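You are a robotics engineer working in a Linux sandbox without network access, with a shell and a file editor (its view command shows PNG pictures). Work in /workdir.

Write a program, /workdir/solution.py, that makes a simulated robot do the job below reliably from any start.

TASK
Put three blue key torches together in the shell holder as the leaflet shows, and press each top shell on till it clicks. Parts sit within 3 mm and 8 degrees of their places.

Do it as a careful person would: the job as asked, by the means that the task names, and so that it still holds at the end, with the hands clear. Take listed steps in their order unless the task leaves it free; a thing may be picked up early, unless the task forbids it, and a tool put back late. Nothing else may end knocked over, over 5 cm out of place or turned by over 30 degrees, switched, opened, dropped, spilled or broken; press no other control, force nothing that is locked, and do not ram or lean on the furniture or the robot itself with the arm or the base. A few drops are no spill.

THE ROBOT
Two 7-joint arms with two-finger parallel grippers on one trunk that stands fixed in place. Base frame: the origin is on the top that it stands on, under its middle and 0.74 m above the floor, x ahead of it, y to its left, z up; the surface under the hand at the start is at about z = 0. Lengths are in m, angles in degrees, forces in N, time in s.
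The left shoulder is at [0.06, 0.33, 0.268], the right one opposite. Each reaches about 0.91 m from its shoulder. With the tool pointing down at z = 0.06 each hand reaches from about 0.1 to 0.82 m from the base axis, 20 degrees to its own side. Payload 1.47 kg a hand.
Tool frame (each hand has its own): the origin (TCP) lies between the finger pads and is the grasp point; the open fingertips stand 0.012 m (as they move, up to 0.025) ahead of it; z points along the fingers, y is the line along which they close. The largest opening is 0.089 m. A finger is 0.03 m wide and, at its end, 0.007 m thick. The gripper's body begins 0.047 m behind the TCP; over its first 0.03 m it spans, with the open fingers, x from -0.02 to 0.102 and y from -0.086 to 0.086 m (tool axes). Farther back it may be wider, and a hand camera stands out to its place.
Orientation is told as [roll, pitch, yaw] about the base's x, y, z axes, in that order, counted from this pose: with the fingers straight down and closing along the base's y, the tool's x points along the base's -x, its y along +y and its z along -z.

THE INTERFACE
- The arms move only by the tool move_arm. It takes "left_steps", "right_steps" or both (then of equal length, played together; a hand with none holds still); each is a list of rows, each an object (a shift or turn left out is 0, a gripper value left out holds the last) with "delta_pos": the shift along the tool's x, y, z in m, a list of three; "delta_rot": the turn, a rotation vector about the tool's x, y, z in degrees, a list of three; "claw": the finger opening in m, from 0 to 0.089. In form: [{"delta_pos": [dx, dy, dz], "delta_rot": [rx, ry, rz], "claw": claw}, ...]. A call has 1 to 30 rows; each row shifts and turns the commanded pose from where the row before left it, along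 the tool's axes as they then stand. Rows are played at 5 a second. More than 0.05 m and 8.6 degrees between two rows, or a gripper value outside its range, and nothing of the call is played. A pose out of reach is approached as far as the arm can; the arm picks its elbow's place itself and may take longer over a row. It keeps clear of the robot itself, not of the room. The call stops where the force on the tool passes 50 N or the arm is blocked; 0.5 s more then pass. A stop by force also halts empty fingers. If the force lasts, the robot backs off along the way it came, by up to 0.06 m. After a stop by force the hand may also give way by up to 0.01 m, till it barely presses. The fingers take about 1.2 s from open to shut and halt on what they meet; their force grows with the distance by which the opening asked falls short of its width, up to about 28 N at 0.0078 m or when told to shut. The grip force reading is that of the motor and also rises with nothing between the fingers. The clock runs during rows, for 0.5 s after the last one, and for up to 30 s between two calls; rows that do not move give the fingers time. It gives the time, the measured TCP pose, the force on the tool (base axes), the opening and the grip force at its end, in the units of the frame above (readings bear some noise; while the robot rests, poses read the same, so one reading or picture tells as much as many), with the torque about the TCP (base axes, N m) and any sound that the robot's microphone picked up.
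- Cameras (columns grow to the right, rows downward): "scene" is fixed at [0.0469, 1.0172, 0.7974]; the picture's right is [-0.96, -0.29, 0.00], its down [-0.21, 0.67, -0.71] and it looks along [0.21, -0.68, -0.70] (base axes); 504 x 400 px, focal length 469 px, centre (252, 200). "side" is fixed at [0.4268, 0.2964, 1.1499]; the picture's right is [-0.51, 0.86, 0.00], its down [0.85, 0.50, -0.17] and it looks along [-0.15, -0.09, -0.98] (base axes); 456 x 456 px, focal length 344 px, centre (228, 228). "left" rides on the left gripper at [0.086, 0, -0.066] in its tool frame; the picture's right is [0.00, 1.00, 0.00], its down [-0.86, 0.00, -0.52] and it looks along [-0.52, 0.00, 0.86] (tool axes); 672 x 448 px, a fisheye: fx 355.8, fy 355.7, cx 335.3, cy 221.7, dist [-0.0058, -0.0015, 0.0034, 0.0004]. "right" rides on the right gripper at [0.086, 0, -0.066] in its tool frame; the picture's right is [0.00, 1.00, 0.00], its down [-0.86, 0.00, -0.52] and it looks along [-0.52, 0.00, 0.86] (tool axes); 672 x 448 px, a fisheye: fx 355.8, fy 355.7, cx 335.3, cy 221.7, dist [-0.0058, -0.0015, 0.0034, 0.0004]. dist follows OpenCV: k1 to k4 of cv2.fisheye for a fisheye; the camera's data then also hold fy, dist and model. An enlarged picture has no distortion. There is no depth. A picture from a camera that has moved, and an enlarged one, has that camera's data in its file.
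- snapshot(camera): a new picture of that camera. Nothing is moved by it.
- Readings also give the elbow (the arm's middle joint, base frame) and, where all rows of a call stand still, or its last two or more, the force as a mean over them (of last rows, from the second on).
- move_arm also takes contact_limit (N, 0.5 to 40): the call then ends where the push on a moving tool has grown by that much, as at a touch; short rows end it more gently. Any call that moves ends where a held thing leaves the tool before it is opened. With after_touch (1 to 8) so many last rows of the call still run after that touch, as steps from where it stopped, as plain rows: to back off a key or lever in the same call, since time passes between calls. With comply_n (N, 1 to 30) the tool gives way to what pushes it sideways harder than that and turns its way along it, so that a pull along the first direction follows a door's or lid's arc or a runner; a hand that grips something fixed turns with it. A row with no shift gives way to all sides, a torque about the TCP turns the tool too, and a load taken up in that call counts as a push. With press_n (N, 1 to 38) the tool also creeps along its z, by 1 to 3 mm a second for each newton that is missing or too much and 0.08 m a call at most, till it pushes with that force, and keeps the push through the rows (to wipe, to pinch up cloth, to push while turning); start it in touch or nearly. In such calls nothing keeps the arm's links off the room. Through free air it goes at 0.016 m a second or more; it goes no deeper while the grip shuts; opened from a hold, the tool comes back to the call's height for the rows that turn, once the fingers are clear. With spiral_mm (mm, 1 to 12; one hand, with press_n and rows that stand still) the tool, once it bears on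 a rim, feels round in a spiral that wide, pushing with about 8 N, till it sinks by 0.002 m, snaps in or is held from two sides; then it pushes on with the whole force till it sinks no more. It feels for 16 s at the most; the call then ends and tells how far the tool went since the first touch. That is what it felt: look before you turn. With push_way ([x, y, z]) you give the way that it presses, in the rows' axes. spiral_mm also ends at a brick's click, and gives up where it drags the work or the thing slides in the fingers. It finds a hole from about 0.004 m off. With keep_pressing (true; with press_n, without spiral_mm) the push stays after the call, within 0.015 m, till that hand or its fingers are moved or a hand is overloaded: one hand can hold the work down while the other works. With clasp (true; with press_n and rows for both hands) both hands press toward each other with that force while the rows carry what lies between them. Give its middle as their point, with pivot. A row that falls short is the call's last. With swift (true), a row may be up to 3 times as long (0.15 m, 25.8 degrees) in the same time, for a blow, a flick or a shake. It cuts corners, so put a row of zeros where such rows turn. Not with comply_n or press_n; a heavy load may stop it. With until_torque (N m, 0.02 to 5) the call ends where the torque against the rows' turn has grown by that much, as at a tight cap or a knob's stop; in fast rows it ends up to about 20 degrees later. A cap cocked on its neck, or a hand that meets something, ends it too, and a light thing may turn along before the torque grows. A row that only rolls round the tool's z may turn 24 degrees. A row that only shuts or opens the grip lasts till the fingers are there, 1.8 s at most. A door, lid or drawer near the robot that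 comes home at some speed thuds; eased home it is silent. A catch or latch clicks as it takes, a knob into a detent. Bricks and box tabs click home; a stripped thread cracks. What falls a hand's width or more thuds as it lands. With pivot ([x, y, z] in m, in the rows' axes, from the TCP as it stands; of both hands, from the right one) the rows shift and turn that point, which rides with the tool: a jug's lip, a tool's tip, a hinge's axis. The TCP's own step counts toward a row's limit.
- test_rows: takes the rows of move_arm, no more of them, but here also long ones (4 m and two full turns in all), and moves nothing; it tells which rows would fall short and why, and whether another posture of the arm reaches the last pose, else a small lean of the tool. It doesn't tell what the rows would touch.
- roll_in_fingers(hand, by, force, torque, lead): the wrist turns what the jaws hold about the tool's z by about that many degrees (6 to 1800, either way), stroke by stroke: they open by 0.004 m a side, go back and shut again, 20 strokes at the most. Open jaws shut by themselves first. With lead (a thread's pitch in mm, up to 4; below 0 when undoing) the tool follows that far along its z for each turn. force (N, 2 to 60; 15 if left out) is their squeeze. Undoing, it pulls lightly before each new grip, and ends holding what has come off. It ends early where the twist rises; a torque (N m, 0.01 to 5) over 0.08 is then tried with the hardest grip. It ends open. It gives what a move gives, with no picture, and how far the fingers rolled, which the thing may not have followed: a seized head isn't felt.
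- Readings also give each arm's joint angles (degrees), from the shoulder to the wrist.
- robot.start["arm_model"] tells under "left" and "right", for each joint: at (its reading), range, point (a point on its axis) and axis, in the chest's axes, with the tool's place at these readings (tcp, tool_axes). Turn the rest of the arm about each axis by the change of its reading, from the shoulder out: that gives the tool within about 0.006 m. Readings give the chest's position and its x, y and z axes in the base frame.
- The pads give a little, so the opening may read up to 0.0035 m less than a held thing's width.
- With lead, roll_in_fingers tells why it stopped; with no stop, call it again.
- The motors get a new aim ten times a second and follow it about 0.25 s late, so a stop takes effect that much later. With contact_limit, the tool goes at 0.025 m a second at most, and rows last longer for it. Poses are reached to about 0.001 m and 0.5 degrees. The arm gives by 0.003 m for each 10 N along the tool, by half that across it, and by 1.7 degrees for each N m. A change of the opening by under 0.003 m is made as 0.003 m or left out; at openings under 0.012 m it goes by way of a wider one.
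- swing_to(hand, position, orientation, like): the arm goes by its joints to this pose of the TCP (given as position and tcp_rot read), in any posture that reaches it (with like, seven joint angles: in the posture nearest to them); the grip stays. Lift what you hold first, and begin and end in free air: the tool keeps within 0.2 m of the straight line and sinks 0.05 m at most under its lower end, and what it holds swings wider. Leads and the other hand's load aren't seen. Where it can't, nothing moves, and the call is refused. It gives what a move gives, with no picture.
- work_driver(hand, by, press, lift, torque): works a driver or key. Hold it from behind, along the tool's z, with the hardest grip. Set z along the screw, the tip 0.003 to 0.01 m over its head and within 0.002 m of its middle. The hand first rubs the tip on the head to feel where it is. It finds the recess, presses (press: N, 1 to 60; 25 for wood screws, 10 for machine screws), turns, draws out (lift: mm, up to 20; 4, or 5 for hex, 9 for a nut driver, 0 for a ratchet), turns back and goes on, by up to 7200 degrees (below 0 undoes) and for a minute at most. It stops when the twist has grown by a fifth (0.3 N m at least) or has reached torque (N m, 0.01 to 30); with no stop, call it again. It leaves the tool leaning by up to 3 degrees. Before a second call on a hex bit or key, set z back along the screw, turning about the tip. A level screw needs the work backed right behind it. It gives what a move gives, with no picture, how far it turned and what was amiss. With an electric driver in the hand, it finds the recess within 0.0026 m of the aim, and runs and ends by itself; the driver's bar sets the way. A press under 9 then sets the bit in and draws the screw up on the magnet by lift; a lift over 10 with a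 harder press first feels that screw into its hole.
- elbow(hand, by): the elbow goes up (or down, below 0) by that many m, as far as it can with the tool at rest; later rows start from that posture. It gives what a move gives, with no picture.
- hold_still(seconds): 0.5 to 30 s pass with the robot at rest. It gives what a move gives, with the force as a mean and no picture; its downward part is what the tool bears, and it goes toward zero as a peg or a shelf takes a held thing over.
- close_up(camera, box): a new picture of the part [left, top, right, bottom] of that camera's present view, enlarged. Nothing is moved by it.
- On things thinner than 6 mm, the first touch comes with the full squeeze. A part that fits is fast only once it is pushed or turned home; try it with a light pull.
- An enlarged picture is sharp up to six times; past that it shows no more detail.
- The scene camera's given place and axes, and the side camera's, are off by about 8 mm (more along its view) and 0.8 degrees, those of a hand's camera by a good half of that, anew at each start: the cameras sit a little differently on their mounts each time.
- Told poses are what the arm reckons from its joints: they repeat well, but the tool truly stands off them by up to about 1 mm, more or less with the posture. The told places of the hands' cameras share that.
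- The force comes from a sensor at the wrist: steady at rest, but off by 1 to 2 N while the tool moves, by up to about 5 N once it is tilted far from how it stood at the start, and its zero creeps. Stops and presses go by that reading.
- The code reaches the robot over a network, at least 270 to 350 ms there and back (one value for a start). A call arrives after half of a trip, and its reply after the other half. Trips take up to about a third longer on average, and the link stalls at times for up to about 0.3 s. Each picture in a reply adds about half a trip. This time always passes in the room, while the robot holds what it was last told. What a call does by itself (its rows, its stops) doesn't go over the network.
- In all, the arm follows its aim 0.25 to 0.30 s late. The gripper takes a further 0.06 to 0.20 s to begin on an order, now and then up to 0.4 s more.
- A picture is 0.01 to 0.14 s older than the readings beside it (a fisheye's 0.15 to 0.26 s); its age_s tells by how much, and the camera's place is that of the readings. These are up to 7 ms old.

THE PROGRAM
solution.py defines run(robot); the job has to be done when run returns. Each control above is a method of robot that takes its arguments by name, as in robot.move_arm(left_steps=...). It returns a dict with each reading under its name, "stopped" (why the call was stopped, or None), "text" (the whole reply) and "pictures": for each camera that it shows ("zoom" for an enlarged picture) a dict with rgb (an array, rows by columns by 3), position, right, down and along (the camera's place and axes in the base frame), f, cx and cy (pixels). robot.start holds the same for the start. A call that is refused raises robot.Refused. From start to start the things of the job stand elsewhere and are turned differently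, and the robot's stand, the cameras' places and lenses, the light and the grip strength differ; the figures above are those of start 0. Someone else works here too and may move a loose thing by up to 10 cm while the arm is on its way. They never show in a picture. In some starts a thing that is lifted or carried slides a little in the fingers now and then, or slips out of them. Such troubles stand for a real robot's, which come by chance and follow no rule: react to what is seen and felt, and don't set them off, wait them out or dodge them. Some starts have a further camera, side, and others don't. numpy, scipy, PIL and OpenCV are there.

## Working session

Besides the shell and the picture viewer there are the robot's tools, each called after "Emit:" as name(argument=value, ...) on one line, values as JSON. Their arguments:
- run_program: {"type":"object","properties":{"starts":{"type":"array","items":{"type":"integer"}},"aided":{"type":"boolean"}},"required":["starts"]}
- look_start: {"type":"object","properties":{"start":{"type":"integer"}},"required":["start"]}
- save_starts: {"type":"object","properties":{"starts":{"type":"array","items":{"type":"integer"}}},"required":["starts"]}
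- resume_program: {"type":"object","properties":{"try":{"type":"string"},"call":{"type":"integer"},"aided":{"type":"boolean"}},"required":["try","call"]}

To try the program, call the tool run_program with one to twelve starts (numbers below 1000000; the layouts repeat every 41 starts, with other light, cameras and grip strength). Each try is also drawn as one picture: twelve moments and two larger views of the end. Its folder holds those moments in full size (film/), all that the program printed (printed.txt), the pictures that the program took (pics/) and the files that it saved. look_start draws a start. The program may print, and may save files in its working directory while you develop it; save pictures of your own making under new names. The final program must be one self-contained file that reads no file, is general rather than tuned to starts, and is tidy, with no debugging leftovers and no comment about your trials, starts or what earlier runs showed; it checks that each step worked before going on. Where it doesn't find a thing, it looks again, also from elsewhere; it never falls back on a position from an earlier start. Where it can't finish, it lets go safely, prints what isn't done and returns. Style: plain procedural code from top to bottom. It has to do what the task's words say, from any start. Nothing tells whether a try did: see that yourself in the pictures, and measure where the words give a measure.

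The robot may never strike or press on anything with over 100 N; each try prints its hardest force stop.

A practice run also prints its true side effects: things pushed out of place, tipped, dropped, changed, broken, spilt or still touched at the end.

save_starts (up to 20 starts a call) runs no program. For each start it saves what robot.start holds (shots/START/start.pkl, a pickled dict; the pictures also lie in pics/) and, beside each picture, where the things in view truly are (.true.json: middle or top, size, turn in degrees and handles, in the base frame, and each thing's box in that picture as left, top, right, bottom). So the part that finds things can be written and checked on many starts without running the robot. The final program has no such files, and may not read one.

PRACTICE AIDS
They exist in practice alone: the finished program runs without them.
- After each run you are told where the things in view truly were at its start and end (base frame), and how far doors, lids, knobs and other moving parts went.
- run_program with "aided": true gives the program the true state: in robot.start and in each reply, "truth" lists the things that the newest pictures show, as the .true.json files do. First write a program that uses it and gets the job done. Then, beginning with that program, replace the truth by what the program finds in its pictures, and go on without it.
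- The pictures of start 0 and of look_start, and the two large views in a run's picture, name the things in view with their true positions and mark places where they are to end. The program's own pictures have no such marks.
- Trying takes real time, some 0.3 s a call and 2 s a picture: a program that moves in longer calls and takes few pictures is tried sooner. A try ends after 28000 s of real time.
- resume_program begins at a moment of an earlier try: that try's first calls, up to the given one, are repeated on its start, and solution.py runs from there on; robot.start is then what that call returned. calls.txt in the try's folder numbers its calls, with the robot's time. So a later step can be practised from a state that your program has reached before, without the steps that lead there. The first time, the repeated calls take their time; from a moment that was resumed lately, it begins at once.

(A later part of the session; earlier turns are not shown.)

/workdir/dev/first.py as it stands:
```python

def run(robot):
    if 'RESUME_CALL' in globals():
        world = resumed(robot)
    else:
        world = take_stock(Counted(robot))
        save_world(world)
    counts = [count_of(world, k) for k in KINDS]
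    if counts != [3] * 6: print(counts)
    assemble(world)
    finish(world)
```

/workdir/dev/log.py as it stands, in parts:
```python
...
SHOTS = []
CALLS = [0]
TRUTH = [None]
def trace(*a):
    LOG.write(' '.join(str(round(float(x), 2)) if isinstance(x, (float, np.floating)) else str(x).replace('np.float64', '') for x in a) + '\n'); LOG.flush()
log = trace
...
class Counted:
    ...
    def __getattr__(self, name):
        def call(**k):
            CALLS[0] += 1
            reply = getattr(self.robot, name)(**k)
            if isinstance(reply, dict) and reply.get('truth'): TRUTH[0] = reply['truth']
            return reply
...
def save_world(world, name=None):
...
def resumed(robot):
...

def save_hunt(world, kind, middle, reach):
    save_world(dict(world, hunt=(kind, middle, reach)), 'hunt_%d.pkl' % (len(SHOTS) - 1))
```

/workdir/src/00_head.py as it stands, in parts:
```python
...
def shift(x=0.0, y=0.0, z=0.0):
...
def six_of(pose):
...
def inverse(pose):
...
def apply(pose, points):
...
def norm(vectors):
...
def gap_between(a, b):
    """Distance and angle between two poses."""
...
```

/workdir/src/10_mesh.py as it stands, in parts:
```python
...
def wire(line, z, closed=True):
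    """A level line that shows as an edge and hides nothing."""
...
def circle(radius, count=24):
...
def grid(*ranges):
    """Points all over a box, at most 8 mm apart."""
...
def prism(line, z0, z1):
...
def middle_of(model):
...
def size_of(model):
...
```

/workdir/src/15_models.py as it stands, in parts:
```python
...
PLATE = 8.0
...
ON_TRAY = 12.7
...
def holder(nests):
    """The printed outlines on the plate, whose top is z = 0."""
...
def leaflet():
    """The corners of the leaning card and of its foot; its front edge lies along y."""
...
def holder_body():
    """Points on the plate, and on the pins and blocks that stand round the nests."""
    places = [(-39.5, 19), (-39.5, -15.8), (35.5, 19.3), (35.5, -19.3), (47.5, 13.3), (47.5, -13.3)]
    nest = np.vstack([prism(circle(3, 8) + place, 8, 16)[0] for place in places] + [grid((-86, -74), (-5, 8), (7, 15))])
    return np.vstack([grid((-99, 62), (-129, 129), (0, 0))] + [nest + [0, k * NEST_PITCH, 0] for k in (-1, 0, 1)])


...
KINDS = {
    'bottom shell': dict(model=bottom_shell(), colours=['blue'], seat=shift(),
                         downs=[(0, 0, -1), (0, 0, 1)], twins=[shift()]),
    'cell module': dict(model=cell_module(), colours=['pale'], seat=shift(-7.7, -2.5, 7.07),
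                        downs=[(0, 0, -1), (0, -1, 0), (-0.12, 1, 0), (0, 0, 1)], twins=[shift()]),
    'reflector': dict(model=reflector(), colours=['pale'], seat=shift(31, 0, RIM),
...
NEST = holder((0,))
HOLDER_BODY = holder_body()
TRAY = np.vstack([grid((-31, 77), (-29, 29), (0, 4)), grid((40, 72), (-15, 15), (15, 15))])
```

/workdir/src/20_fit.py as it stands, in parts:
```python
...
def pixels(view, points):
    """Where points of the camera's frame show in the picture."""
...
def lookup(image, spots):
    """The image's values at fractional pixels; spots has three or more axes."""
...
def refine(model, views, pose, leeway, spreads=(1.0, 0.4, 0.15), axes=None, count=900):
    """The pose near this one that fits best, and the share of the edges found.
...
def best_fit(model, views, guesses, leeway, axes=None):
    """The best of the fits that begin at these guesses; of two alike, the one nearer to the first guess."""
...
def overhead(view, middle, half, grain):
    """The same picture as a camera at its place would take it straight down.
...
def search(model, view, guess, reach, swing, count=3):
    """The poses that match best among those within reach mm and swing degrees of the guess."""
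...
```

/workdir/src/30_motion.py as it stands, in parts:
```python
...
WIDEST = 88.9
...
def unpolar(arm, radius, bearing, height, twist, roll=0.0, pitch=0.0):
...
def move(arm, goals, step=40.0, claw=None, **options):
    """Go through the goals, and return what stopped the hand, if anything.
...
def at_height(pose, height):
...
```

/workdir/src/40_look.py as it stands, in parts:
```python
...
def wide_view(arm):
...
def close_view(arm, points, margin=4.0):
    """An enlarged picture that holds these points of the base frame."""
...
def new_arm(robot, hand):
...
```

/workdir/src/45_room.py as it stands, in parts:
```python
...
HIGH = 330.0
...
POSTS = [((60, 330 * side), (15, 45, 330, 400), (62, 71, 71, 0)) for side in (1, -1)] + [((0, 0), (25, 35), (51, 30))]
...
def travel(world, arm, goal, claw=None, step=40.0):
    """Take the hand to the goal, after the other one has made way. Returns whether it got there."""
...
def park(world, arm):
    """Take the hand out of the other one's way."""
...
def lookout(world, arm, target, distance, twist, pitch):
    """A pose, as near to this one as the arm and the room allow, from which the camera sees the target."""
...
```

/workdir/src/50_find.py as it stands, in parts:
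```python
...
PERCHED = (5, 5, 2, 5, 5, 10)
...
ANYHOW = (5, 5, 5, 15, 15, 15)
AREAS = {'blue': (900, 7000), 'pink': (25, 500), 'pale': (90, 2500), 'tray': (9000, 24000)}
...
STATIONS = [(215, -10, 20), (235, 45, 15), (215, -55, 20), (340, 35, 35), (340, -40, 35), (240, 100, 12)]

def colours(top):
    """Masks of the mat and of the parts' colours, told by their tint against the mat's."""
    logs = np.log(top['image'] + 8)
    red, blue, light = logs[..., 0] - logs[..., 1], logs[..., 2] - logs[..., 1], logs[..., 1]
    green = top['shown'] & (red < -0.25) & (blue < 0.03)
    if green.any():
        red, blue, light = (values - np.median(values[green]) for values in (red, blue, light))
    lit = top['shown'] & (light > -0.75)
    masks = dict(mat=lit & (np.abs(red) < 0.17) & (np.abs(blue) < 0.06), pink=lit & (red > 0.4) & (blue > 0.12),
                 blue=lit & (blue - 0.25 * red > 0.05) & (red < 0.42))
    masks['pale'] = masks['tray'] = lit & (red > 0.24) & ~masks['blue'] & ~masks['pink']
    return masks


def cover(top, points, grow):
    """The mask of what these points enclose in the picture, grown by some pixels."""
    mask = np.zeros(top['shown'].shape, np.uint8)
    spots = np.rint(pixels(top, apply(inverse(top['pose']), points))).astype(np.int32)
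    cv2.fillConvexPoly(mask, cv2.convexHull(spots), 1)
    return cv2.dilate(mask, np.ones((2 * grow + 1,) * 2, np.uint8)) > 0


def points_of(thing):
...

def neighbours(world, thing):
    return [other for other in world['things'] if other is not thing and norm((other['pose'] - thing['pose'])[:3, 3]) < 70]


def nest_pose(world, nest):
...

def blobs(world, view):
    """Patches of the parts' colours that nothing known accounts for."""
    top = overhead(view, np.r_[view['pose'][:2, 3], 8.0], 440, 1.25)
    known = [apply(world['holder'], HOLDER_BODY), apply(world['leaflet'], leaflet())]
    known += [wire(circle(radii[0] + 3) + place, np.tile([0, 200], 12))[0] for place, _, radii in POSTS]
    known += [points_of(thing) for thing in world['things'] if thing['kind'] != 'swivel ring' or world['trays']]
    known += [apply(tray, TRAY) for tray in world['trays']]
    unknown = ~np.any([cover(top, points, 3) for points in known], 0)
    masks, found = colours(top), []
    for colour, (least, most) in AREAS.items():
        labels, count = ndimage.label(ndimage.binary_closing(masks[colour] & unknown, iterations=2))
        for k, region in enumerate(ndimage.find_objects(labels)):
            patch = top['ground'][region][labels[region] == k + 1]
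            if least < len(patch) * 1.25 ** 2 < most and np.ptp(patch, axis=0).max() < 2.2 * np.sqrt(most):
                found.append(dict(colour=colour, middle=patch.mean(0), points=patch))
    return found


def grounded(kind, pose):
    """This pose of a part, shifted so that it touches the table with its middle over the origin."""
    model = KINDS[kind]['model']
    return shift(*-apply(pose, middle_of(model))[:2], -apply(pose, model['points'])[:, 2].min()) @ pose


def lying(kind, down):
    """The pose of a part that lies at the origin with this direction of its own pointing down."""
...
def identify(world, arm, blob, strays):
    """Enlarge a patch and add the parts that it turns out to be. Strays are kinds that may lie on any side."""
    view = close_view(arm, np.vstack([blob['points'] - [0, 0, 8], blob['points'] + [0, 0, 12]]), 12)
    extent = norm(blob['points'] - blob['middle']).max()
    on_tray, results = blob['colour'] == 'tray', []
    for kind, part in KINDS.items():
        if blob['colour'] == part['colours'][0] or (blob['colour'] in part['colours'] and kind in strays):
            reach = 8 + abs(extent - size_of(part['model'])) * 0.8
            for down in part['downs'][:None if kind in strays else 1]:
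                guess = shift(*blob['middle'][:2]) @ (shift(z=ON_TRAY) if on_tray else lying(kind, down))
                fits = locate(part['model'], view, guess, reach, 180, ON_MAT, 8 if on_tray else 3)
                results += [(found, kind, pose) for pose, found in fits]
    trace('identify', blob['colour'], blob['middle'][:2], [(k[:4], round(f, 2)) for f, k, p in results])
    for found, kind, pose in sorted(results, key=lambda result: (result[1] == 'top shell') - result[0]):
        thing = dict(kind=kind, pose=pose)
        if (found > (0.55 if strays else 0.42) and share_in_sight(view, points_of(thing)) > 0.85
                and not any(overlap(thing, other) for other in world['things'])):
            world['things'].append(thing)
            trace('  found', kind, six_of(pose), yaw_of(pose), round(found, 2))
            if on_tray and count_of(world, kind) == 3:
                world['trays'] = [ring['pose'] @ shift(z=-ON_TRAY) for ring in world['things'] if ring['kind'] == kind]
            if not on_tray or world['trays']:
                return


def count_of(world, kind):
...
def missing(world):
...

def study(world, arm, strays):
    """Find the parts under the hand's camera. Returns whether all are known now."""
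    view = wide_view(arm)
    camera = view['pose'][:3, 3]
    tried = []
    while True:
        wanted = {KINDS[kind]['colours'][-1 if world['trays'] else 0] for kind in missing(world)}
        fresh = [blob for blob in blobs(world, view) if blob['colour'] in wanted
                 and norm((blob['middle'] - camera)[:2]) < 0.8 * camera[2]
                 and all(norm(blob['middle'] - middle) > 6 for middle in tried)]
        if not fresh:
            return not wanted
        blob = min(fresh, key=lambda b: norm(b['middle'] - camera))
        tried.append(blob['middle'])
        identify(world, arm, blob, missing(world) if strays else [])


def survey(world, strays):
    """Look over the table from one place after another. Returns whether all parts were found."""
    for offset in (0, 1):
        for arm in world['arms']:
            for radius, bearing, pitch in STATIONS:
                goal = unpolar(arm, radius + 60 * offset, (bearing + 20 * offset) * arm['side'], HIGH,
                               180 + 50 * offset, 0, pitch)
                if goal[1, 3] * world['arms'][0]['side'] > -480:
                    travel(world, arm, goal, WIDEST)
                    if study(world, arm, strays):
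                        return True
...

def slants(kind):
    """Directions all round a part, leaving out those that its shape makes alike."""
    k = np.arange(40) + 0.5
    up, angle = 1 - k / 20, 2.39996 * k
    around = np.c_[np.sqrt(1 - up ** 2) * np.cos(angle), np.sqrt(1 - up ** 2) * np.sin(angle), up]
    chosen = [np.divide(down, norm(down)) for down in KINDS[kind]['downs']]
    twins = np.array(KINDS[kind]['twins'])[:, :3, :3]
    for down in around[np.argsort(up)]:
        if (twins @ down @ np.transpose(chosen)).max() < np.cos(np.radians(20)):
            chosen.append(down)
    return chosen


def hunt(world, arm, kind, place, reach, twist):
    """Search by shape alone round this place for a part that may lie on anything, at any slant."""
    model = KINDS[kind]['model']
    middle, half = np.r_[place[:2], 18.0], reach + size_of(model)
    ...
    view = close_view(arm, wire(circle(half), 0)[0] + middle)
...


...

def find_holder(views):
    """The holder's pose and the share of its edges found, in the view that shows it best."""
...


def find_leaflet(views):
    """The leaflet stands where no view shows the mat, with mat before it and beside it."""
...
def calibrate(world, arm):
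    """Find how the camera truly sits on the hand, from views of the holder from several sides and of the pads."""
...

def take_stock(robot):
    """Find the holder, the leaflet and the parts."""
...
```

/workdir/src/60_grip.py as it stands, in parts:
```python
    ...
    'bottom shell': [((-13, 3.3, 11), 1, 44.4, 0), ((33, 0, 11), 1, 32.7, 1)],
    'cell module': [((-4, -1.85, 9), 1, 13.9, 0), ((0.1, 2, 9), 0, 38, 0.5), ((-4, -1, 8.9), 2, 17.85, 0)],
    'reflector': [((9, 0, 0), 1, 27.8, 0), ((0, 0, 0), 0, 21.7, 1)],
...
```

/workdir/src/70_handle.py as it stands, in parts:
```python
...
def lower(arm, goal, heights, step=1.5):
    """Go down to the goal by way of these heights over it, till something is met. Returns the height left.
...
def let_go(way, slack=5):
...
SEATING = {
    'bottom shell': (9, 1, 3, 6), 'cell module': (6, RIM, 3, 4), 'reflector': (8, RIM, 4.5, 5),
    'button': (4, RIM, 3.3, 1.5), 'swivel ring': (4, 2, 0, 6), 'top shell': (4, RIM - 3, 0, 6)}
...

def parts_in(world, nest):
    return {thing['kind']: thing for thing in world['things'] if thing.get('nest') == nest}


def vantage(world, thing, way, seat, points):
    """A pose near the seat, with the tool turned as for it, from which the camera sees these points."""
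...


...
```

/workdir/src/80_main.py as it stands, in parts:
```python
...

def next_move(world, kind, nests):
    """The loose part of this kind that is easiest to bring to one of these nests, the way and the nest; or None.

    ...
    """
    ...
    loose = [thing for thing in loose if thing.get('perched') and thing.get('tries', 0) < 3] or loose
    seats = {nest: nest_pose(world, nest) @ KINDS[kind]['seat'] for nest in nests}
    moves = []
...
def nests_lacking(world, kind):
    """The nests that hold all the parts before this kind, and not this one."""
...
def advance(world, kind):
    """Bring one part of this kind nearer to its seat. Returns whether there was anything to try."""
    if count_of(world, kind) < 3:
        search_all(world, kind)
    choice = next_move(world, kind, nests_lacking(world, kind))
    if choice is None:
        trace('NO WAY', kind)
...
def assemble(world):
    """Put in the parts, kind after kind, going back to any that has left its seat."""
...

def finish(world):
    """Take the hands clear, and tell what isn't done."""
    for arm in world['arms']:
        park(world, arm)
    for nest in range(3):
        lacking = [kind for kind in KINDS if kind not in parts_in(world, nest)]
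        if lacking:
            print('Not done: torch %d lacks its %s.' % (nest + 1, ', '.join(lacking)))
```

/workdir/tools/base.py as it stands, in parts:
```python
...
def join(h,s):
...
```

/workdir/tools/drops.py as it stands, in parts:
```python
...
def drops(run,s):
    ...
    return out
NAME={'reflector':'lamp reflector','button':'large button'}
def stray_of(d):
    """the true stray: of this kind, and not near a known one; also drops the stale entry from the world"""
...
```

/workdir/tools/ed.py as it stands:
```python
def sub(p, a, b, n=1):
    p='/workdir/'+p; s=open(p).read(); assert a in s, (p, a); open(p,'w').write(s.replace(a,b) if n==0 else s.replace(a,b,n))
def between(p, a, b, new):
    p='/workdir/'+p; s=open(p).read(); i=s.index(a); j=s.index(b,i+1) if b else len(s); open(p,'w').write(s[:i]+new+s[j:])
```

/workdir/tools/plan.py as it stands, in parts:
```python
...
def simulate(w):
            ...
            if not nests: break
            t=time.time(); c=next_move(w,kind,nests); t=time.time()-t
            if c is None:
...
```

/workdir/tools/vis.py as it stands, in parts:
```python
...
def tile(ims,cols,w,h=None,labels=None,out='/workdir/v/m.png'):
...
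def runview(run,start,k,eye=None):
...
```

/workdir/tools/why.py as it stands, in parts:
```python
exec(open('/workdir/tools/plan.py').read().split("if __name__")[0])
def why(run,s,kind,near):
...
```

View /workdir/v/m.png

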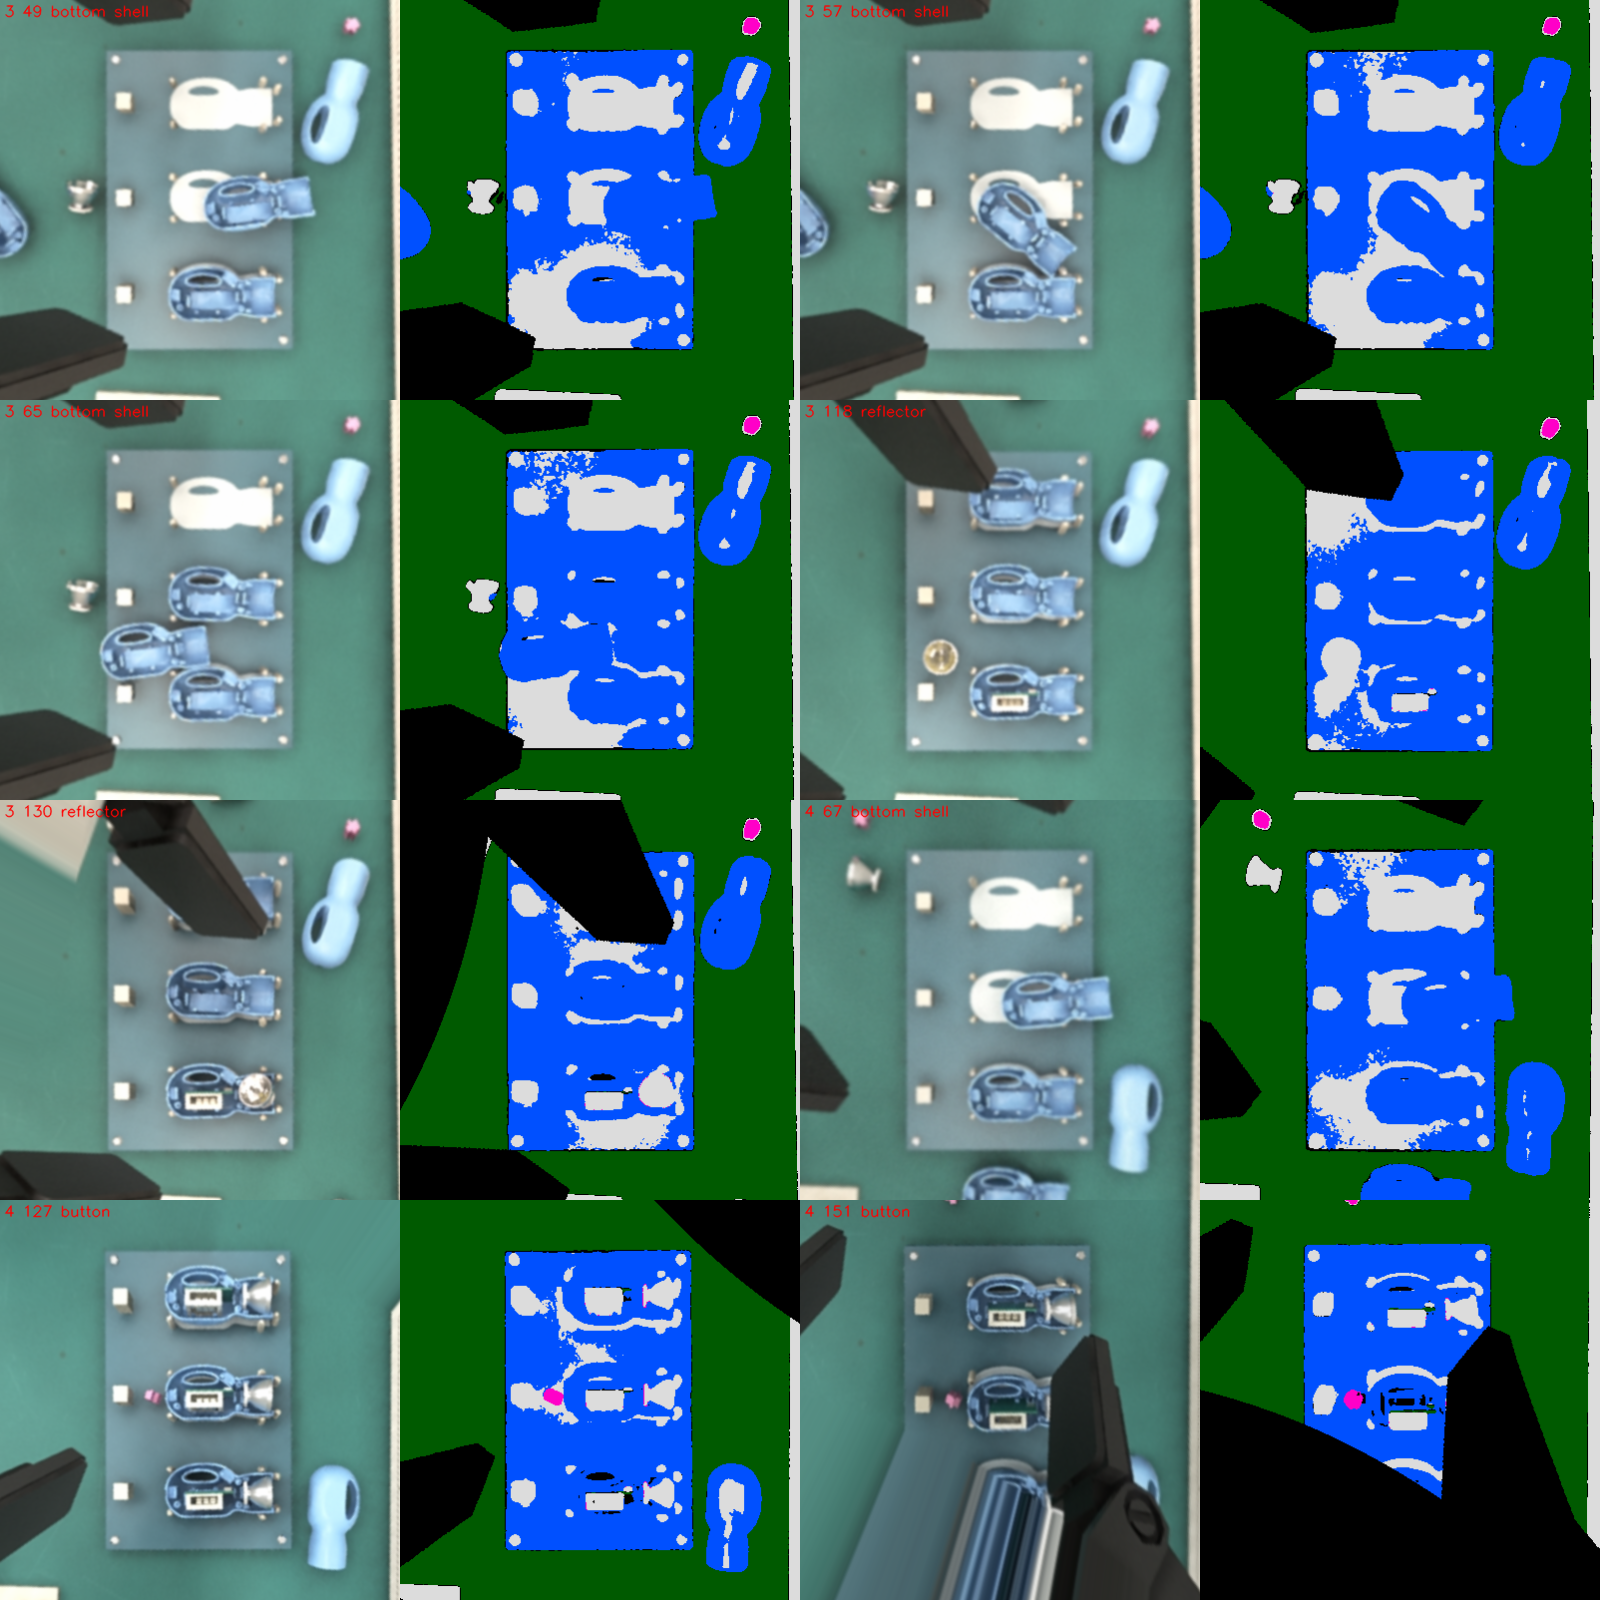

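```bash
cd /workdir; cat > /tmp/c.py <<'EOF'
exec(open('/workdir/tools/drops.py').read())
canv=[]
for s,k in [(3,118),(4,127),(5,92),(14,769)]:
    d=[d for d in drops('032',s) if d['k']==k][0]; w=d['world']
    v=runview('032',s,k)
    top=overhead(v,np.r_[v['pose'][:2,3],8.0],440,1.25)
    logs=np.log(top['image']+8); red,blue,light=logs[...,0]-logs[...,1],logs[...,2]-logs[...,1],logs[...,1]
    green=top['shown']&(red<-0.25)&(blue<0.03)
    red,blue,light=(x-np.median(x[green]) for x in (red,blue,light))
    c=np.full((600,600,3),255,np.uint8)
    for g in np.arange(-0.2,1.0,0.1):
        x=int((g+0.3)*500); cv2.line(c,(x,0),(x,600),(220,220,220)); cv2.putText(c,'%.1f'%g,(x,595),0,0.35,(0,0,0))
        y=int(450-g*700); cv2.line(c,(0,y),(600,y),(220,220,220)); cv2.putText(c,'%.1f'%g,(0,y),0,0.35,(0,0,0))
    er=lambda m,n: ndimage.binary_erosion(m,iterations=n)&top['shown']
    kinds={k:np.any([cover(top,points_of(t),0) for t in w['things'] if t['kind']==k],0) for k in KINDS}
    plate=er(cover(top,apply(w['holder'],HOLDER_BODY),0),4)&~np.any([cover(top,apply(nest_pose(w,n),grid((-92,52),(-30,34),(0,16))),2) for n in range(3)],0)
    inner=ndimage.binary_dilation(kinds['cell module']|kinds['reflector']|kinds['button'],iterations=2)
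    for m,col in [(green[:],(0,160,0)),(plate,(90,90,90)),(er(kinds['bottom shell'],3)&~inner,(255,0,0)),(er(kinds['top shell'],3),(255,200,0)),(er(kinds['cell module'],2),(0,200,255)),(er(kinds['reflector'],3),(0,0,255)),(er(kinds['button'],1),(255,0,255))]:
        r,b=red[m][::max(1,m.sum()//1500)],blue[m][::max(1,m.sum()//1500)]
        for x,y in zip(r,b): cv2.circle(c,(int((x+0.3)*500),int(450-y*700)),1,col,-1)
        if m.any(): print(s,col,np.percentile(light[m],[5,50,95]))
    canv.append(c)
tile(canv,2,600)
EOF
python /tmp/c.py
```

```text
3 (0, 160, 0) [-0.18 -0.    0.09]
3 (90, 90, 90) [-0.14 -0.04  0.2 ]
3 (255, 0, 0) [-0.34  0.09  0.32]
3 (255, 200, 0) [-0.2   0.43  0.49]
3 (0, 200, 255) [-0.15  0.21  0.48]
3 (0, 0, 255) [-0.31 -0.13  0.21]
3 (255, 0, 255) [-0.41 -0.02  0.32]
4 (0, 160, 0) [-0.15 -0.    0.16]
4 (90, 90, 90) [-0.12 -0.    0.14]
4 (255, 0, 0) [-0.68 -0.08  0.35]
4 (255, 200, 0) [-0.32  0.46  0.54]
4 (0, 200, 255) [-0.67  0.18  0.58]
4 (0, 0, 255) [-0.13  0.28  0.58]
4 (255, 0, 255) [-0.53  0.13  0.27]
5 (0, 160, 0) [-0.11  0.    0.08]
5 (90, 90, 90) [-0.17  0.03  0.18]
5 (255, 0, 0) [-0.56  0.06  0.31]
5 (255, 200, 0) [-0.24  0.42  0.46]
5 (0, 200, 255) [-0.25 -0.03  0.44]
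5 (0, 0, 255) [-0.39  0.11  0.42]
5 (255, 0, 255) [-0.46  0.2   0.36]
14 (0, 160, 0) [-0.15  0.    0.09]
14 (90, 90, 90) [-0.14 -0.01  0.12]
14 (255, 0, 0) [-0.86 -0.27  0.27]
14 (255, 200, 0) [0.07 0.48 0.54]
14 (0, 200, 255) [-0.63  0.09  0.52]
14 (0, 0, 255) [-0.2   0.3   0.54]
14 (255, 0, 255) [-0.35 -0.    0.43]
```

View /workdir/v/m.png

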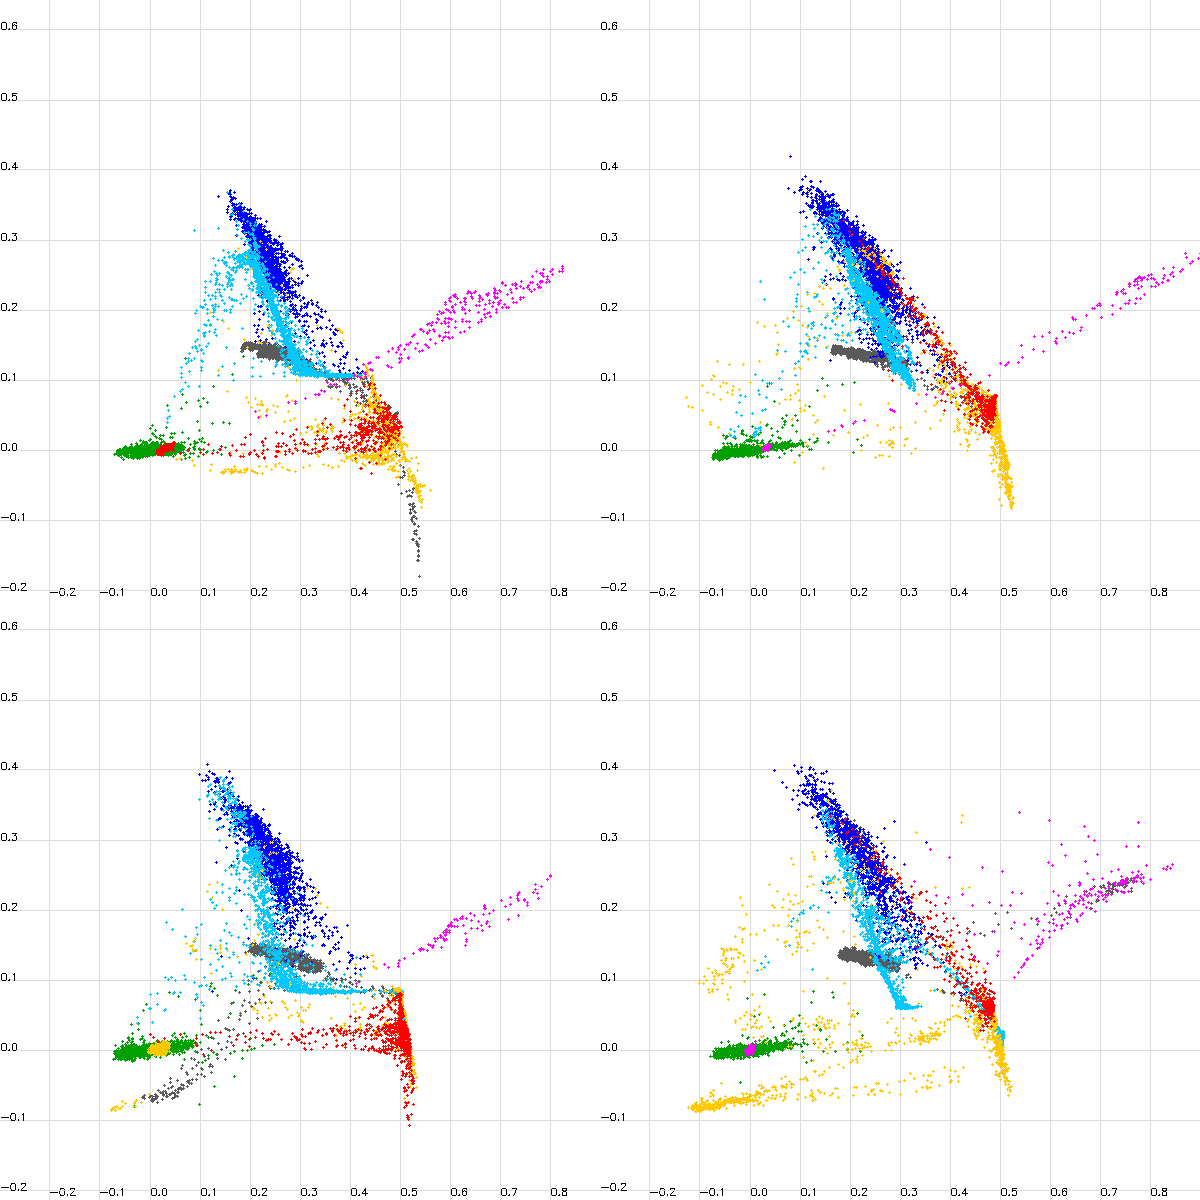

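```bash
cd /workdir; cat > /tmp/e.py <<'EOF'
exec(open('/workdir/tools/ed.py').read())
between('src/50_find.py','def colours(','def cover(','''def colours(top):
    """Masks of the mat, the holder's plate and the parts' colours, told by their tint against the mat's."""
    logs = np.log(top['image'] + 8)
    red, blue, light = logs[..., 0] - logs[..., 1], logs[..., 2] - logs[..., 1], logs[..., 1]
    green = top['shown'] & (red < -0.25) & (blue < 0.03)
    if green.any():
        red, blue, light = (values - np.median(values[green]) for values in (red, blue, light))
    lit = top['shown'] & (light > -0.75)
    masks = dict(mat=lit & (np.abs(red) < 0.17) & (np.abs(blue) < 0.06), pink=lit & (red > 0.4) & (blue > 0.12),
                 blue=lit & (blue - 0.25 * red > 0.05) & (red < 0.42), board=top['shown'] & (red < 0.24) & (blue < -0.04),
                 plate=(np.abs(red - 0.25) < 0.12) & (np.abs(blue - 0.13) < 0.045) & (light < 0.27))
    masks['pale'] = masks['tray'] = lit & (red > 0.24) & ~masks['blue'] & ~masks['pink']
    return masks


def stray_mask(top, colour):
    """Where this colour shows on the mat or on the holder."""
    masks = colours(top)
    return (masks[colour] | masks['board'] & (colour == 'pale')) & ~masks['plate']


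''')
between('src/50_find.py','def blobs(','def grounded(','''def floor_under(world, point):
    x, y, _ = apply(inverse(world['holder']), point)
    return PLATE if -98 < x < 61 and abs(y) < 128 else 0.0


def patches(top, mask, colour, least, most):
    """The patches of a mask whose areas lie between these bounds."""
    labels, _ = ndimage.label(ndimage.binary_closing(mask, iterations=2))
    found = [top['ground'][region][labels[region] == k + 1] for k, region in enumerate(ndimage.find_objects(labels))]
    return [dict(colour=colour, middle=patch.mean(0), points=patch) for patch in found
            if least < len(patch) * 1.25 ** 2 < most and np.ptp(patch, axis=0).max() < 2.2 * np.sqrt(most)]


def blobs(world, view, colour, strays):
    """Patches of a colour that nothing known accounts for. Strays are looked for on the holder and on other parts too."""
    top = overhead(view, np.r_[view['pose'][:2, 3], 8.0], 440, 1.25)
    things = [thing for thing in world['things'] if thing['kind'] != 'swivel ring' or world['trays']]
    known = [apply(world['leaflet'], leaflet())]
    known += [wire(circle(radii[0] + 3) + place, np.tile([0, 200], 12))[0] for place, _, radii in POSTS]
    trays = [apply(tray, TRAY) for tray in world['trays']]
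    everything = known + trays + [apply(world['holder'], HOLDER_BODY)] + [points_of(thing) for thing in things]
    free = ~np.any([cover(top, points, 3) for points in everything], 0)
    least, most = AREAS[colour]
    if not strays:
        return patches(top, colours(top)[colour] & free, colour, least, most)
    known += [points_of(thing) for thing in things if KINDS[thing['kind']]['colours'][-1] == colour
              or (colour == 'pale' and thing['kind'] == 'top shell')]
    if colour == 'pale':
        known += trays + [apply(nest_pose(world, nest), BLOCK) for nest in range(3)]
    mask = stray_mask(top, colour) & ~np.any([cover(top, points, 3) for points in known], 0)
    solid = ndimage.binary_opening(mask, iterations=1 if colour == 'pink' else 3)
    return patches(top, solid | mask & free, colour, least / 2, most)


''')
sub('src/15_models.py',"""    nest = np.vstack([prism(circle(3, 8) + place, 8, 16)[0] for place in places] + [grid((-86, -74), (-5, 8), (7, 15))])""",
"""    nest = np.vstack([prism(circle(3, 8) + place, 8, 16)[0] for place in places] + [BLOCK])""")
sub('src/15_models.py',"HOLDER_BODY = holder_body()","BLOCK = grid((-86, -74), (-5, 8), (0, 15))\nHOLDER_BODY = holder_body()")
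EOF
python /tmp/e.py
cat > /tmp/c.py <<'EOF'
exec(open('/workdir/tools/drops.py').read())
ds=[d for s in (3,4,5,14) for d in drops('032',s)]
for d in ds:
    t=stray_of(d)
    if t is None: continue
    w=d['world']; c=np.array(t['centre'])*1000
    mid=lambda x: apply(x['pose'],middle_of(KINDS[x['kind']]['model']))
    ts=[np.array(u['centre'])*1000 for u in d['truth'] if u['name']==t['name']]
    stale=[x for x in w['things'] if x['kind']==d['kind'] and 'nest' not in x and all(norm(mid(x)-u)>9 for u in ts)]
    w['things']=[x for x in w['things'] if not any(x is y for y in stale)]
    v=runview('032',d['s'],d['k']); cam=v['pose'][:3,3]
    bs=[b for b in blobs(w,v,KINDS[d['kind']]['colours'][-1],True) if norm((b['middle']-cam)[:2])<0.8*cam[2]]
    bs.sort(key=lambda b:norm(b['middle']-c))
    print(d['s'],d['k'],d['kind'][:6],t['tilt'],floor_under(w,c),[(int(norm((b['middle']-c)[:2])),int(len(b['points'])*1.56)) for b in bs])
EOF
python /tmp/c.py
```

```text
3 49 bottom 23 8.0 [(1, 3689)]
3 52 bottom 0 0.0 [(2, 3575)]
3 57 bottom 0 8.0 [(2, 3424)]
3 65 bottom 0 8.0 [(3, 3435)]
3 68 bottom 0 0.0 [(4, 3829)]
3 71 bottom 0 0.0 [(2, 3561)]
3 74 bottom 0 0.0 [(0, 3659)]
3 84 cell m 90 0.0 [(2, 850), (141, 98), (143, 81), (218, 338), (223, 365)]
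3 96 cell m 90 0.0 [(3, 875), (142, 56), (181, 67), (182, 74), (224, 488), (251, 174), (275, 60)]
3 118 reflec 90 8.0 [(2, 794), (45, 56), (109, 49), (119, 82), (154, 110)]
3 124 reflec 90 0.0 [(2, 648), (114, 49), (229, 132)]
3 130 reflec 65 8.0 [(4, 726), (63, 56), (99, 62), (168, 62)]
4 41 bottom 0 0.0 [(4, 3597)]
4 46 bottom 0 8.0 [(2, 3244)]
4 49 bottom 0 0.0 [(0, 3748)]
4 52 bottom 0 0.0 [(2, 3449)]
4 62 bottom 14 8.0 [(2, 3857)]
4 67 bottom 11 8.0 [(3, 3700)]
4 78 cell m 0 0.0 [(1, 658), (60, 74), (134, 60)]
4 91 cell m 90 0.0 [(1, 683), (144, 49), (165, 56), (198, 280), (225, 126), (235, 49), (243, 188), (305, 102), (305, 252), (320, 307)]
4 113 button 90 0.0 [(1, 148)]
4 123 button 0 0.0 [(1, 143)]
4 127 button 90 8.0 [(3, 187)]
4 151 button 90 8.0 [(4, 196), (172, 131)]
5 47 bottom 11 0.0 [(1, 3564)]
5 63 bottom 4 8.0 [(1, 3533)]
5 75 cell m 90 0.0 [(0, 687), (134, 73), (217, 184)]
5 87 cell m 90 8.0 [(2, 583), (106, 56), (125, 49), (136, 49)]
5 92 cell m 90 8.0 [(3, 511), (41, 60), (54, 49), (60, 56), (239, 78)]
5 112 cell m 90 0.0 [(2, 744), (83, 74), (147, 81), (193, 123), (230, 215)]
5 115 cell m 75 0.0 [(2, 702)]
5 118 reflec 83 0.0 [(1, 475), (136, 558), (210, 149), (222, 81), (292, 249)]
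14 49 bottom 14 8.0 [(1, 3564)]
14 56 bottom 0 0.0 [(1, 3744)]
14 63 bottom 0 0.0 [(1, 3853)]
14 67 bottom 22 0.0 [(1, 3712)]
14 103 cell m 90 0.0 [(1, 790), (157, 68), (158, 49), (167, 56)]
14 119 reflec 136 0.0 [(5, 252), (181, 60), (250, 893)]
14 169 reflec 90 0.0 [(1, 653), (90, 56), (160, 74)]
14 172 reflec 4 0.0 [(8, 265)]
14 748 button 90 0.0 [(0, 143)]
14 757 button 180 0.0 [(1, 140)]
14 765 button 0 0.0 [(0, 152)]
14 769 button 0 8.0 [(1, 168)]
```

```bash
cd /workdir; cat > /tmp/e.py <<'EOF'
exec(open('/workdir/tools/ed.py').read())
sub('src/50_find.py',"return patches(top, solid | mask & free, colour, least / 2, most)","return patches(top, solid | mask & free, colour, 120 if colour == 'pale' else least / 2, most)")
sub('src/50_find.py',"""                guess = shift(*blob['middle'][:2]) @ (shift(z=ON_TRAY) if on_tray else lying(kind, down))""",
"""                guess = shift(*blob['middle'][:2], floor) @ (shift(z=ON_TRAY) if on_tray else lying(kind, down))""")
sub('src/50_find.py',"""    on_tray, results = blob['colour'] == 'tray', []
""","""    on_tray, floor, results = blob['colour'] == 'tray', floor_under(world, blob['middle']), []
""")
sub('src/50_find.py',"found > (0.55 if strays else 0.42)","found > (0.6 if strays else 0.42)")
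between('src/50_find.py','def study(','def slants(','''def study(world, arm, strays):
    """Find the parts under the hand's camera. Returns the patches of missing parts' colours that stay unexplained."""
    view = wide_view(arm)
    camera = view['pose'][:3, 3]
    tried = []
    while True:
        wanted = {KINDS[kind]['colours'][-1 if world['trays'] else 0] for kind in missing(world)}
        near = [blob for colour in sorted(wanted) for blob in blobs(world, view, colour, strays)
                if norm((blob['middle'] - camera)[:2]) < 0.8 * camera[2]]
        fresh = [blob for blob in near if all(norm(blob['middle'] - middle) > 6 for middle in tried)]
        if not fresh:
            return near
        blob = min(fresh, key=lambda b: norm(b['middle'] - camera))
        tried.append(blob['middle'])
        identify(world, arm, blob, missing(world) if strays else [])


def survey(world, strays):
    """Look over the table from one place after another, till all parts are known."""
    for offset, arm, (radius, bearing, pitch) in product((0, 1), world['arms'], STATIONS):
        goal = unpolar(arm, radius + 60 * offset, (bearing + 20 * offset) * arm['side'], HIGH, 180 + 50 * offset, 0, pitch)
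        if missing(world) and goal[1, 3] > -480:
            travel(world, arm, goal, WIDEST)
            study(world, arm, strays)


''')
between('src/50_find.py','def hunt(','def find_holder(','''def confirm(model, above, aside, pose):
    """Fit a part in the view from above and then in the one from aside, which tells its height."""
    pose, found = refine(model, [above], pose, ANYHOW)
    ray = apply(pose, middle_of(model)) - above['pose'][:3, 3]
    seen, found_too = best_fit(model, [aside], [shift(*ray * rise / ray[2]) @ pose for rise in (0, 4, -4, 8, -8)], PERCHED)
    sight = apply(seen, middle_of(model)) - aside['pose'][:3, 3]
    share = np.linalg.lstsq(np.c_[ray, -sight], (aside['pose'] - above['pose'])[:3, 3], rcond=None)[0][0]
    trace('   confirm', six_of(pose), found, found_too, 'rise', ray[2] * (share - 1), 'turned', gap_between(pose, seen)[1])
    return shift(*ray * (share - 1)) @ pose, (found + found_too) / 2 - max(gap_between(pose, seen)[1] - 5, 0) / 50


def hunt(world, arm, kind, place, reach, twist):
    """Search by shape round this place for a part that may lie on anything, at any slant."""
    model, views = KINDS[kind]['model'], []
    middle, half = np.r_[place[:2], 18.0], reach + size_of(model)
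    for pitch in (0, 31):
        travel(world, arm, lookout(world, arm, middle, 150 + half, twist, pitch), WIDEST)
        views.append(close_view(arm, wire(circle(half + 10), 0)[0] + middle))
    aside, above = views
    top = overhead(wide_view(arm), middle, 250, 1.25)
    tinted = ndimage.binary_dilation(stray_mask(top, KINDS[kind]['colours'][-1]), iterations=2).astype(np.float32)
    known = [thing['pose'] for thing in world['things'] if thing['kind'] == kind]
    for downs in (KINDS[kind]['downs'], slants(kind)):
        rough = [refine(model, [above], pose, ANYHOW, (2, 1, 0.5, 0.3), None, 250) for down, height in product(downs, (4, 20))
                 for pose in search(model, above, shift(*middle[:2], height) @ lying(kind, down), reach, 180, 2 + reach // 15)]
        poses = []
        for pose, _ in sorted(rough, key=lambda result: -result[1]):
            tint = lookup(tinted, pixels(top, apply(inverse(top['pose']) @ pose, model['cloud']))[None]).mean()
            if (tint > 0.6 and all(norm((other - pose)[:2, 3]) > 6 for other in known)
                    and all(sum(gap_between(other, pose)) > 5 for other in poses)):
                poses.append(pose)
        fits = [confirm(model, above, aside, pose) for pose in poses[:5]]
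        fits = [(pose, found) for pose, found in fits if -5 < apply(pose, model['points'])[:, 2].min() < 36]
        pose, found = max(fits, key=lambda result: result[1], default=(None, 0))
        trace('hunt', kind, middle, reach, [round(f, 2) for _, f in fits], pose is not None and six_of(pose))
        if found > 0.5:
            world['things'].append(dict(kind=kind, pose=pose, perched=True))
            return


def seek(world, arm, kind, place, radius):
    """Look for a missing part round this place from several sides, and then all over the table.

    On a torch or on the tray, its colour may not tell it.
    """
    known = count_of(world, kind)
    hides = [nest_pose(world, nest) @ shift(-10) for nest in range(3) if parts_in(world, nest)]
    hides = [pose[:3, 3] for pose in hides + [tray @ shift(23) for tray in world['trays']]]
    hides = sorted((hide for hide in hides if norm(hide - place) < radius), key=lambda hide: norm(hide - place))
    for twist in (180, 100, 260):
        travel(world, arm, lookout(world, arm, place, 280, twist, 31), WIDEST)
        odd = [blob for blob in study(world, arm, True) if blob['colour'] == KINDS[kind]['colours'][-1]]
        odd = [(blob['middle'], 20) for blob in sorted(odd, key=lambda blob: -len(blob['points']))[:2]]
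        for middle, reach in odd + [(hide, 45) for hide in hides] * (twist == 100):
            if count_of(world, kind) == known:
                hunt(world, arm, kind, middle, reach, twist)
        if count_of(world, kind) > known:
            return
    survey(world, True)


def find_again(world, arm, thing):
    world['things'] = [other for other in world['things'] if other is not thing]
    seek(world, arm, thing['kind'], thing['pose'][:3, 3] * [1, 1, 0], 110)


''')
between('src/50_find.py','def take_stock(',None,'''def first_views(world):
    """Views over the table, as many as it takes to find the holder; none if it isn't found."""
    views = []
    for offset, arm in product((0, 1), world['arms']):
        for radius, bearing in ((205, -50), (205, -10), (255, 30)):
            travel(world, arm, unpolar(arm, radius + 60 * offset, (bearing + 20 * offset) * arm['side'], HIGH, 180, 0, 31))
            views.append(wide_view(arm))
        world['holder'], found = find_holder(views[-3:])
        trace('holder', found)
        if found > 0.45:
            return views
    return []


def take_stock(world):
    """Find the holder, the leaflet and the parts. Returns whether the work can begin."""
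    for arm in world['arms']:
        move(arm, [at_height(arm['pose'], HIGH + 10)], claw=WIDEST)
    views = first_views(world)
    if not views:
        return False
    world['leaflet'] = find_leaflet(views)
    for arm in world['arms'][::-1]:
        if not calibrate(world, arm):
            calibrate(world, arm)
    for view in views:
        view['pose'] = view['tool'] @ view['arm']['eye']
    world['leaflet'] = find_leaflet(views)
    trace('holder', six_of(world['holder']), 'leaflet', six_of(world['leaflet']))
    survey(world, False)
    save_world(world)
    return True
''')
sub('src/50_find.py',"def neighbours(",'''def parts_in(world, nest):
    return {thing['kind']: thing for thing in world['things'] if thing.get('nest') == nest}


def neighbours(''')
between('src/70_handle.py','def parts_in(','def vantage(','')
between('src/80_main.py','def next_move(','    seats = {nest','''def loose_parts(world, kind):
    return [thing for thing in world['things'] if thing['kind'] == kind and 'nest' not in thing]


def next_move(world, loose, nests):
    """The one of these parts that is easiest to bring to one of these nests, the way and the nest; or None.

    Where no grip serves at both ends, the way has a stop on the table.
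    """
    kind = loose[0]['kind']
''')
between('src/80_main.py','    if count_of(world, kind) < 3:','    if choice is None:','''    if not loose_parts(world, kind):
        seek(world, world['arms'][0], kind, world['holder'][:3, 3], np.inf)
    loose = loose_parts(world, kind)
    on_holder = [thing for thing in loose if floor_under(world, points_of(thing).mean(0)) and thing.get('tries', 0) < 4]
    choices = (next_move(world, group, nests_lacking(world, kind)) for group in (on_holder, loose) if group)
    choice = next(filter(None, choices), None)
''')
between('src/80_main.py','def finish(',None,'''def finish(world):
    """Put down what a hand still holds, take the hands clear, and tell what isn't done."""
    for arm in world['arms']:
        if len(arm['load']):
            lower(arm, at_height(arm['pose'], 0), (-1,), 3)
            let_go(dict(arm=arm, span=0))
    for arm in world['arms']:
        park(world, arm)
    for nest in range(3):
        lacking = [kind for kind in KINDS if kind not in parts_in(world, nest)]
        if lacking:
            print('Not done: torch %d lacks its %s.' % (nest + 1, ', '.join(lacking)))


def run(robot):
    world = dict(arms=[new_arm(robot, hand) for hand in ('left', 'right')], things=[], trays=[], holder=None, leaflet=None)
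    try:
        if take_stock(world):
            assemble(world)
        else:
            print('Not done: the holder was not found.')
    except robot.Refused as refusal:
        print('Stopped, as the robot refused a call:', refusal)
    finish(world)
''')
sub('src/60_grip.py',"((0.1, 2, 9), 0, 38, 0.5)","((-2, 2, 9), 0, 32, 0.5)")
open('/workdir/dev/first.py','w').write('''
_run = run
def run(robot):
    try:
        if 'RESUME_CALL' in globals():
            world = resumed(robot)
            assemble(world)
            finish(world)
        else:
            _run(Counted(robot))
    except TimeoutError:
        print('DEV TIME LIMIT')
''')
sub('dev/log.py',"            CALLS[0] += 1\n","            CALLS[0] += 1\n            if time.time() - BEGUN > LIMIT[0]: raise TimeoutError\n")
sub('dev/log.py',"CALLS = [0]\n","CALLS = [0]\nBEGUN = time.time()\nLIMIT = [1800]\n")
between('dev/log.py','def save_hunt',None,'')
sub('tools/plan.py',"next_move(w,kind,nests)","next_move(w,loose_parts(w,kind),nests)")
EOF
python /tmp/e.py; sed -n 1,30p src/80_main.py; python tools/plan.py 0 & python tools/plan.py 1; wait
```

```text
# ------------------------------------------------------------------ the job


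def loose_parts(world, kind):
    return [thing for thing in world['things'] if thing['kind'] == kind and 'nest' not in thing]


def next_move(world, loose, nests):
    """The one of these parts that is easiest to bring to one of these nests, the way and the nest; or None.

    Where no grip serves at both ends, the way has a stop on the table.
    """
    kind = loose[0]['kind']
    seats = {nest: nest_pose(world, nest) @ KINDS[kind]['seat'] for nest in nests}
    moves = []
    for thing in loose:
        ways = [(direct_way(world, thing, seat), nest) for nest, seat in seats.items()]
        ways = [(way, nest) for way, nest in ways if way]
        moves += [(way['price'] + len(ways) + 3 * thing.get('tries', 0), thing, way, nest) for way, nest in ways]
    if moves:
        return min(moves, key=lambda move: move[0])[1:]
    for skews in ((0,), (20, -20, 40, -40)):
        relays = [(way['price'] + 3 * thing.get('tries', 0), thing, way) for thing in loose
                  for way in ways_to_take(world, thing, other_grips(kind, thing['pose'], skews))[:8]]
        for (_, thing, way), nest in product(sorted(relays, key=lambda relay: relay[0]), nests):
            if stop_for(world, thing, way, [seats[nest]]) is not None:
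                return thing, way, nest
    return None
2 cel:l12/0.7 ref:l12/0.6 ref:l24/1.2 but:l24/1.2
3 bot:l12/0.6 bot:l24/1.2 cel:l24/1.7<10> (ref 4.3) ref:l0/0.0 ref:r0/0.5 top:l0/6.2
5 ref:l0/0.0 ref:l36/2.2
4 (bot 4.4) cel:l36/3.1<8> ref:r36/1.8 but:l24/1.2 but:r24/1.2 swi:l36/2.1 top:l1/4.0
7 ref:l24/1.2 but:l12/0.6
6 cel:l36/4.0<8> but:l24/1.3 but:l36/1.8 top:l24/2.8
9 bot:l36/1.8 cel:l24/1.7<8> ref:r48/6.0<11> but:l24/2.3 but:l58/6.3
8 bot:l24/1.2 but:r0/0.0 swi:r24/2.0 (top 3.8)
10 bot:l24/1.2 ref:l48/4.9 but:l12/0.6 top:r24/1.3
11 bot:l12/0.6 cel:r12/0.6<8> (ref 3.1) ref:l59/5.4 (but 3.0) top:r12/2.4<9>
13 (bot 4.9) cel:l24/1.7<8> cel:l24/1.4 ref:l0/0.0 ref:l48/3.4 but:l24/1.3 top:r12/0.9
12 ref:l12/0.6 ref:l38/3.8 but:l24/1.2 but:r0/3.5 NOWAY button [([28.0, 247.0], 93)] nests [2] top:r12/0.7
15 ref:l24/1.6 but:l24/1.2
14 bot:l24/1.2 but:l0/0.6 but:l24/1.2 top:r58/9.3<15>
16 (bot 3.2) (ref 3.2) but:l12/1.6
17 cel:l24/1.2 cel:l24/2.2<10> ref:l12/0.6 but:l36/1.9 but:r12/2.1
18 swi:l12/0.9 swi:l24/1.4 swi:l24/1.5
```

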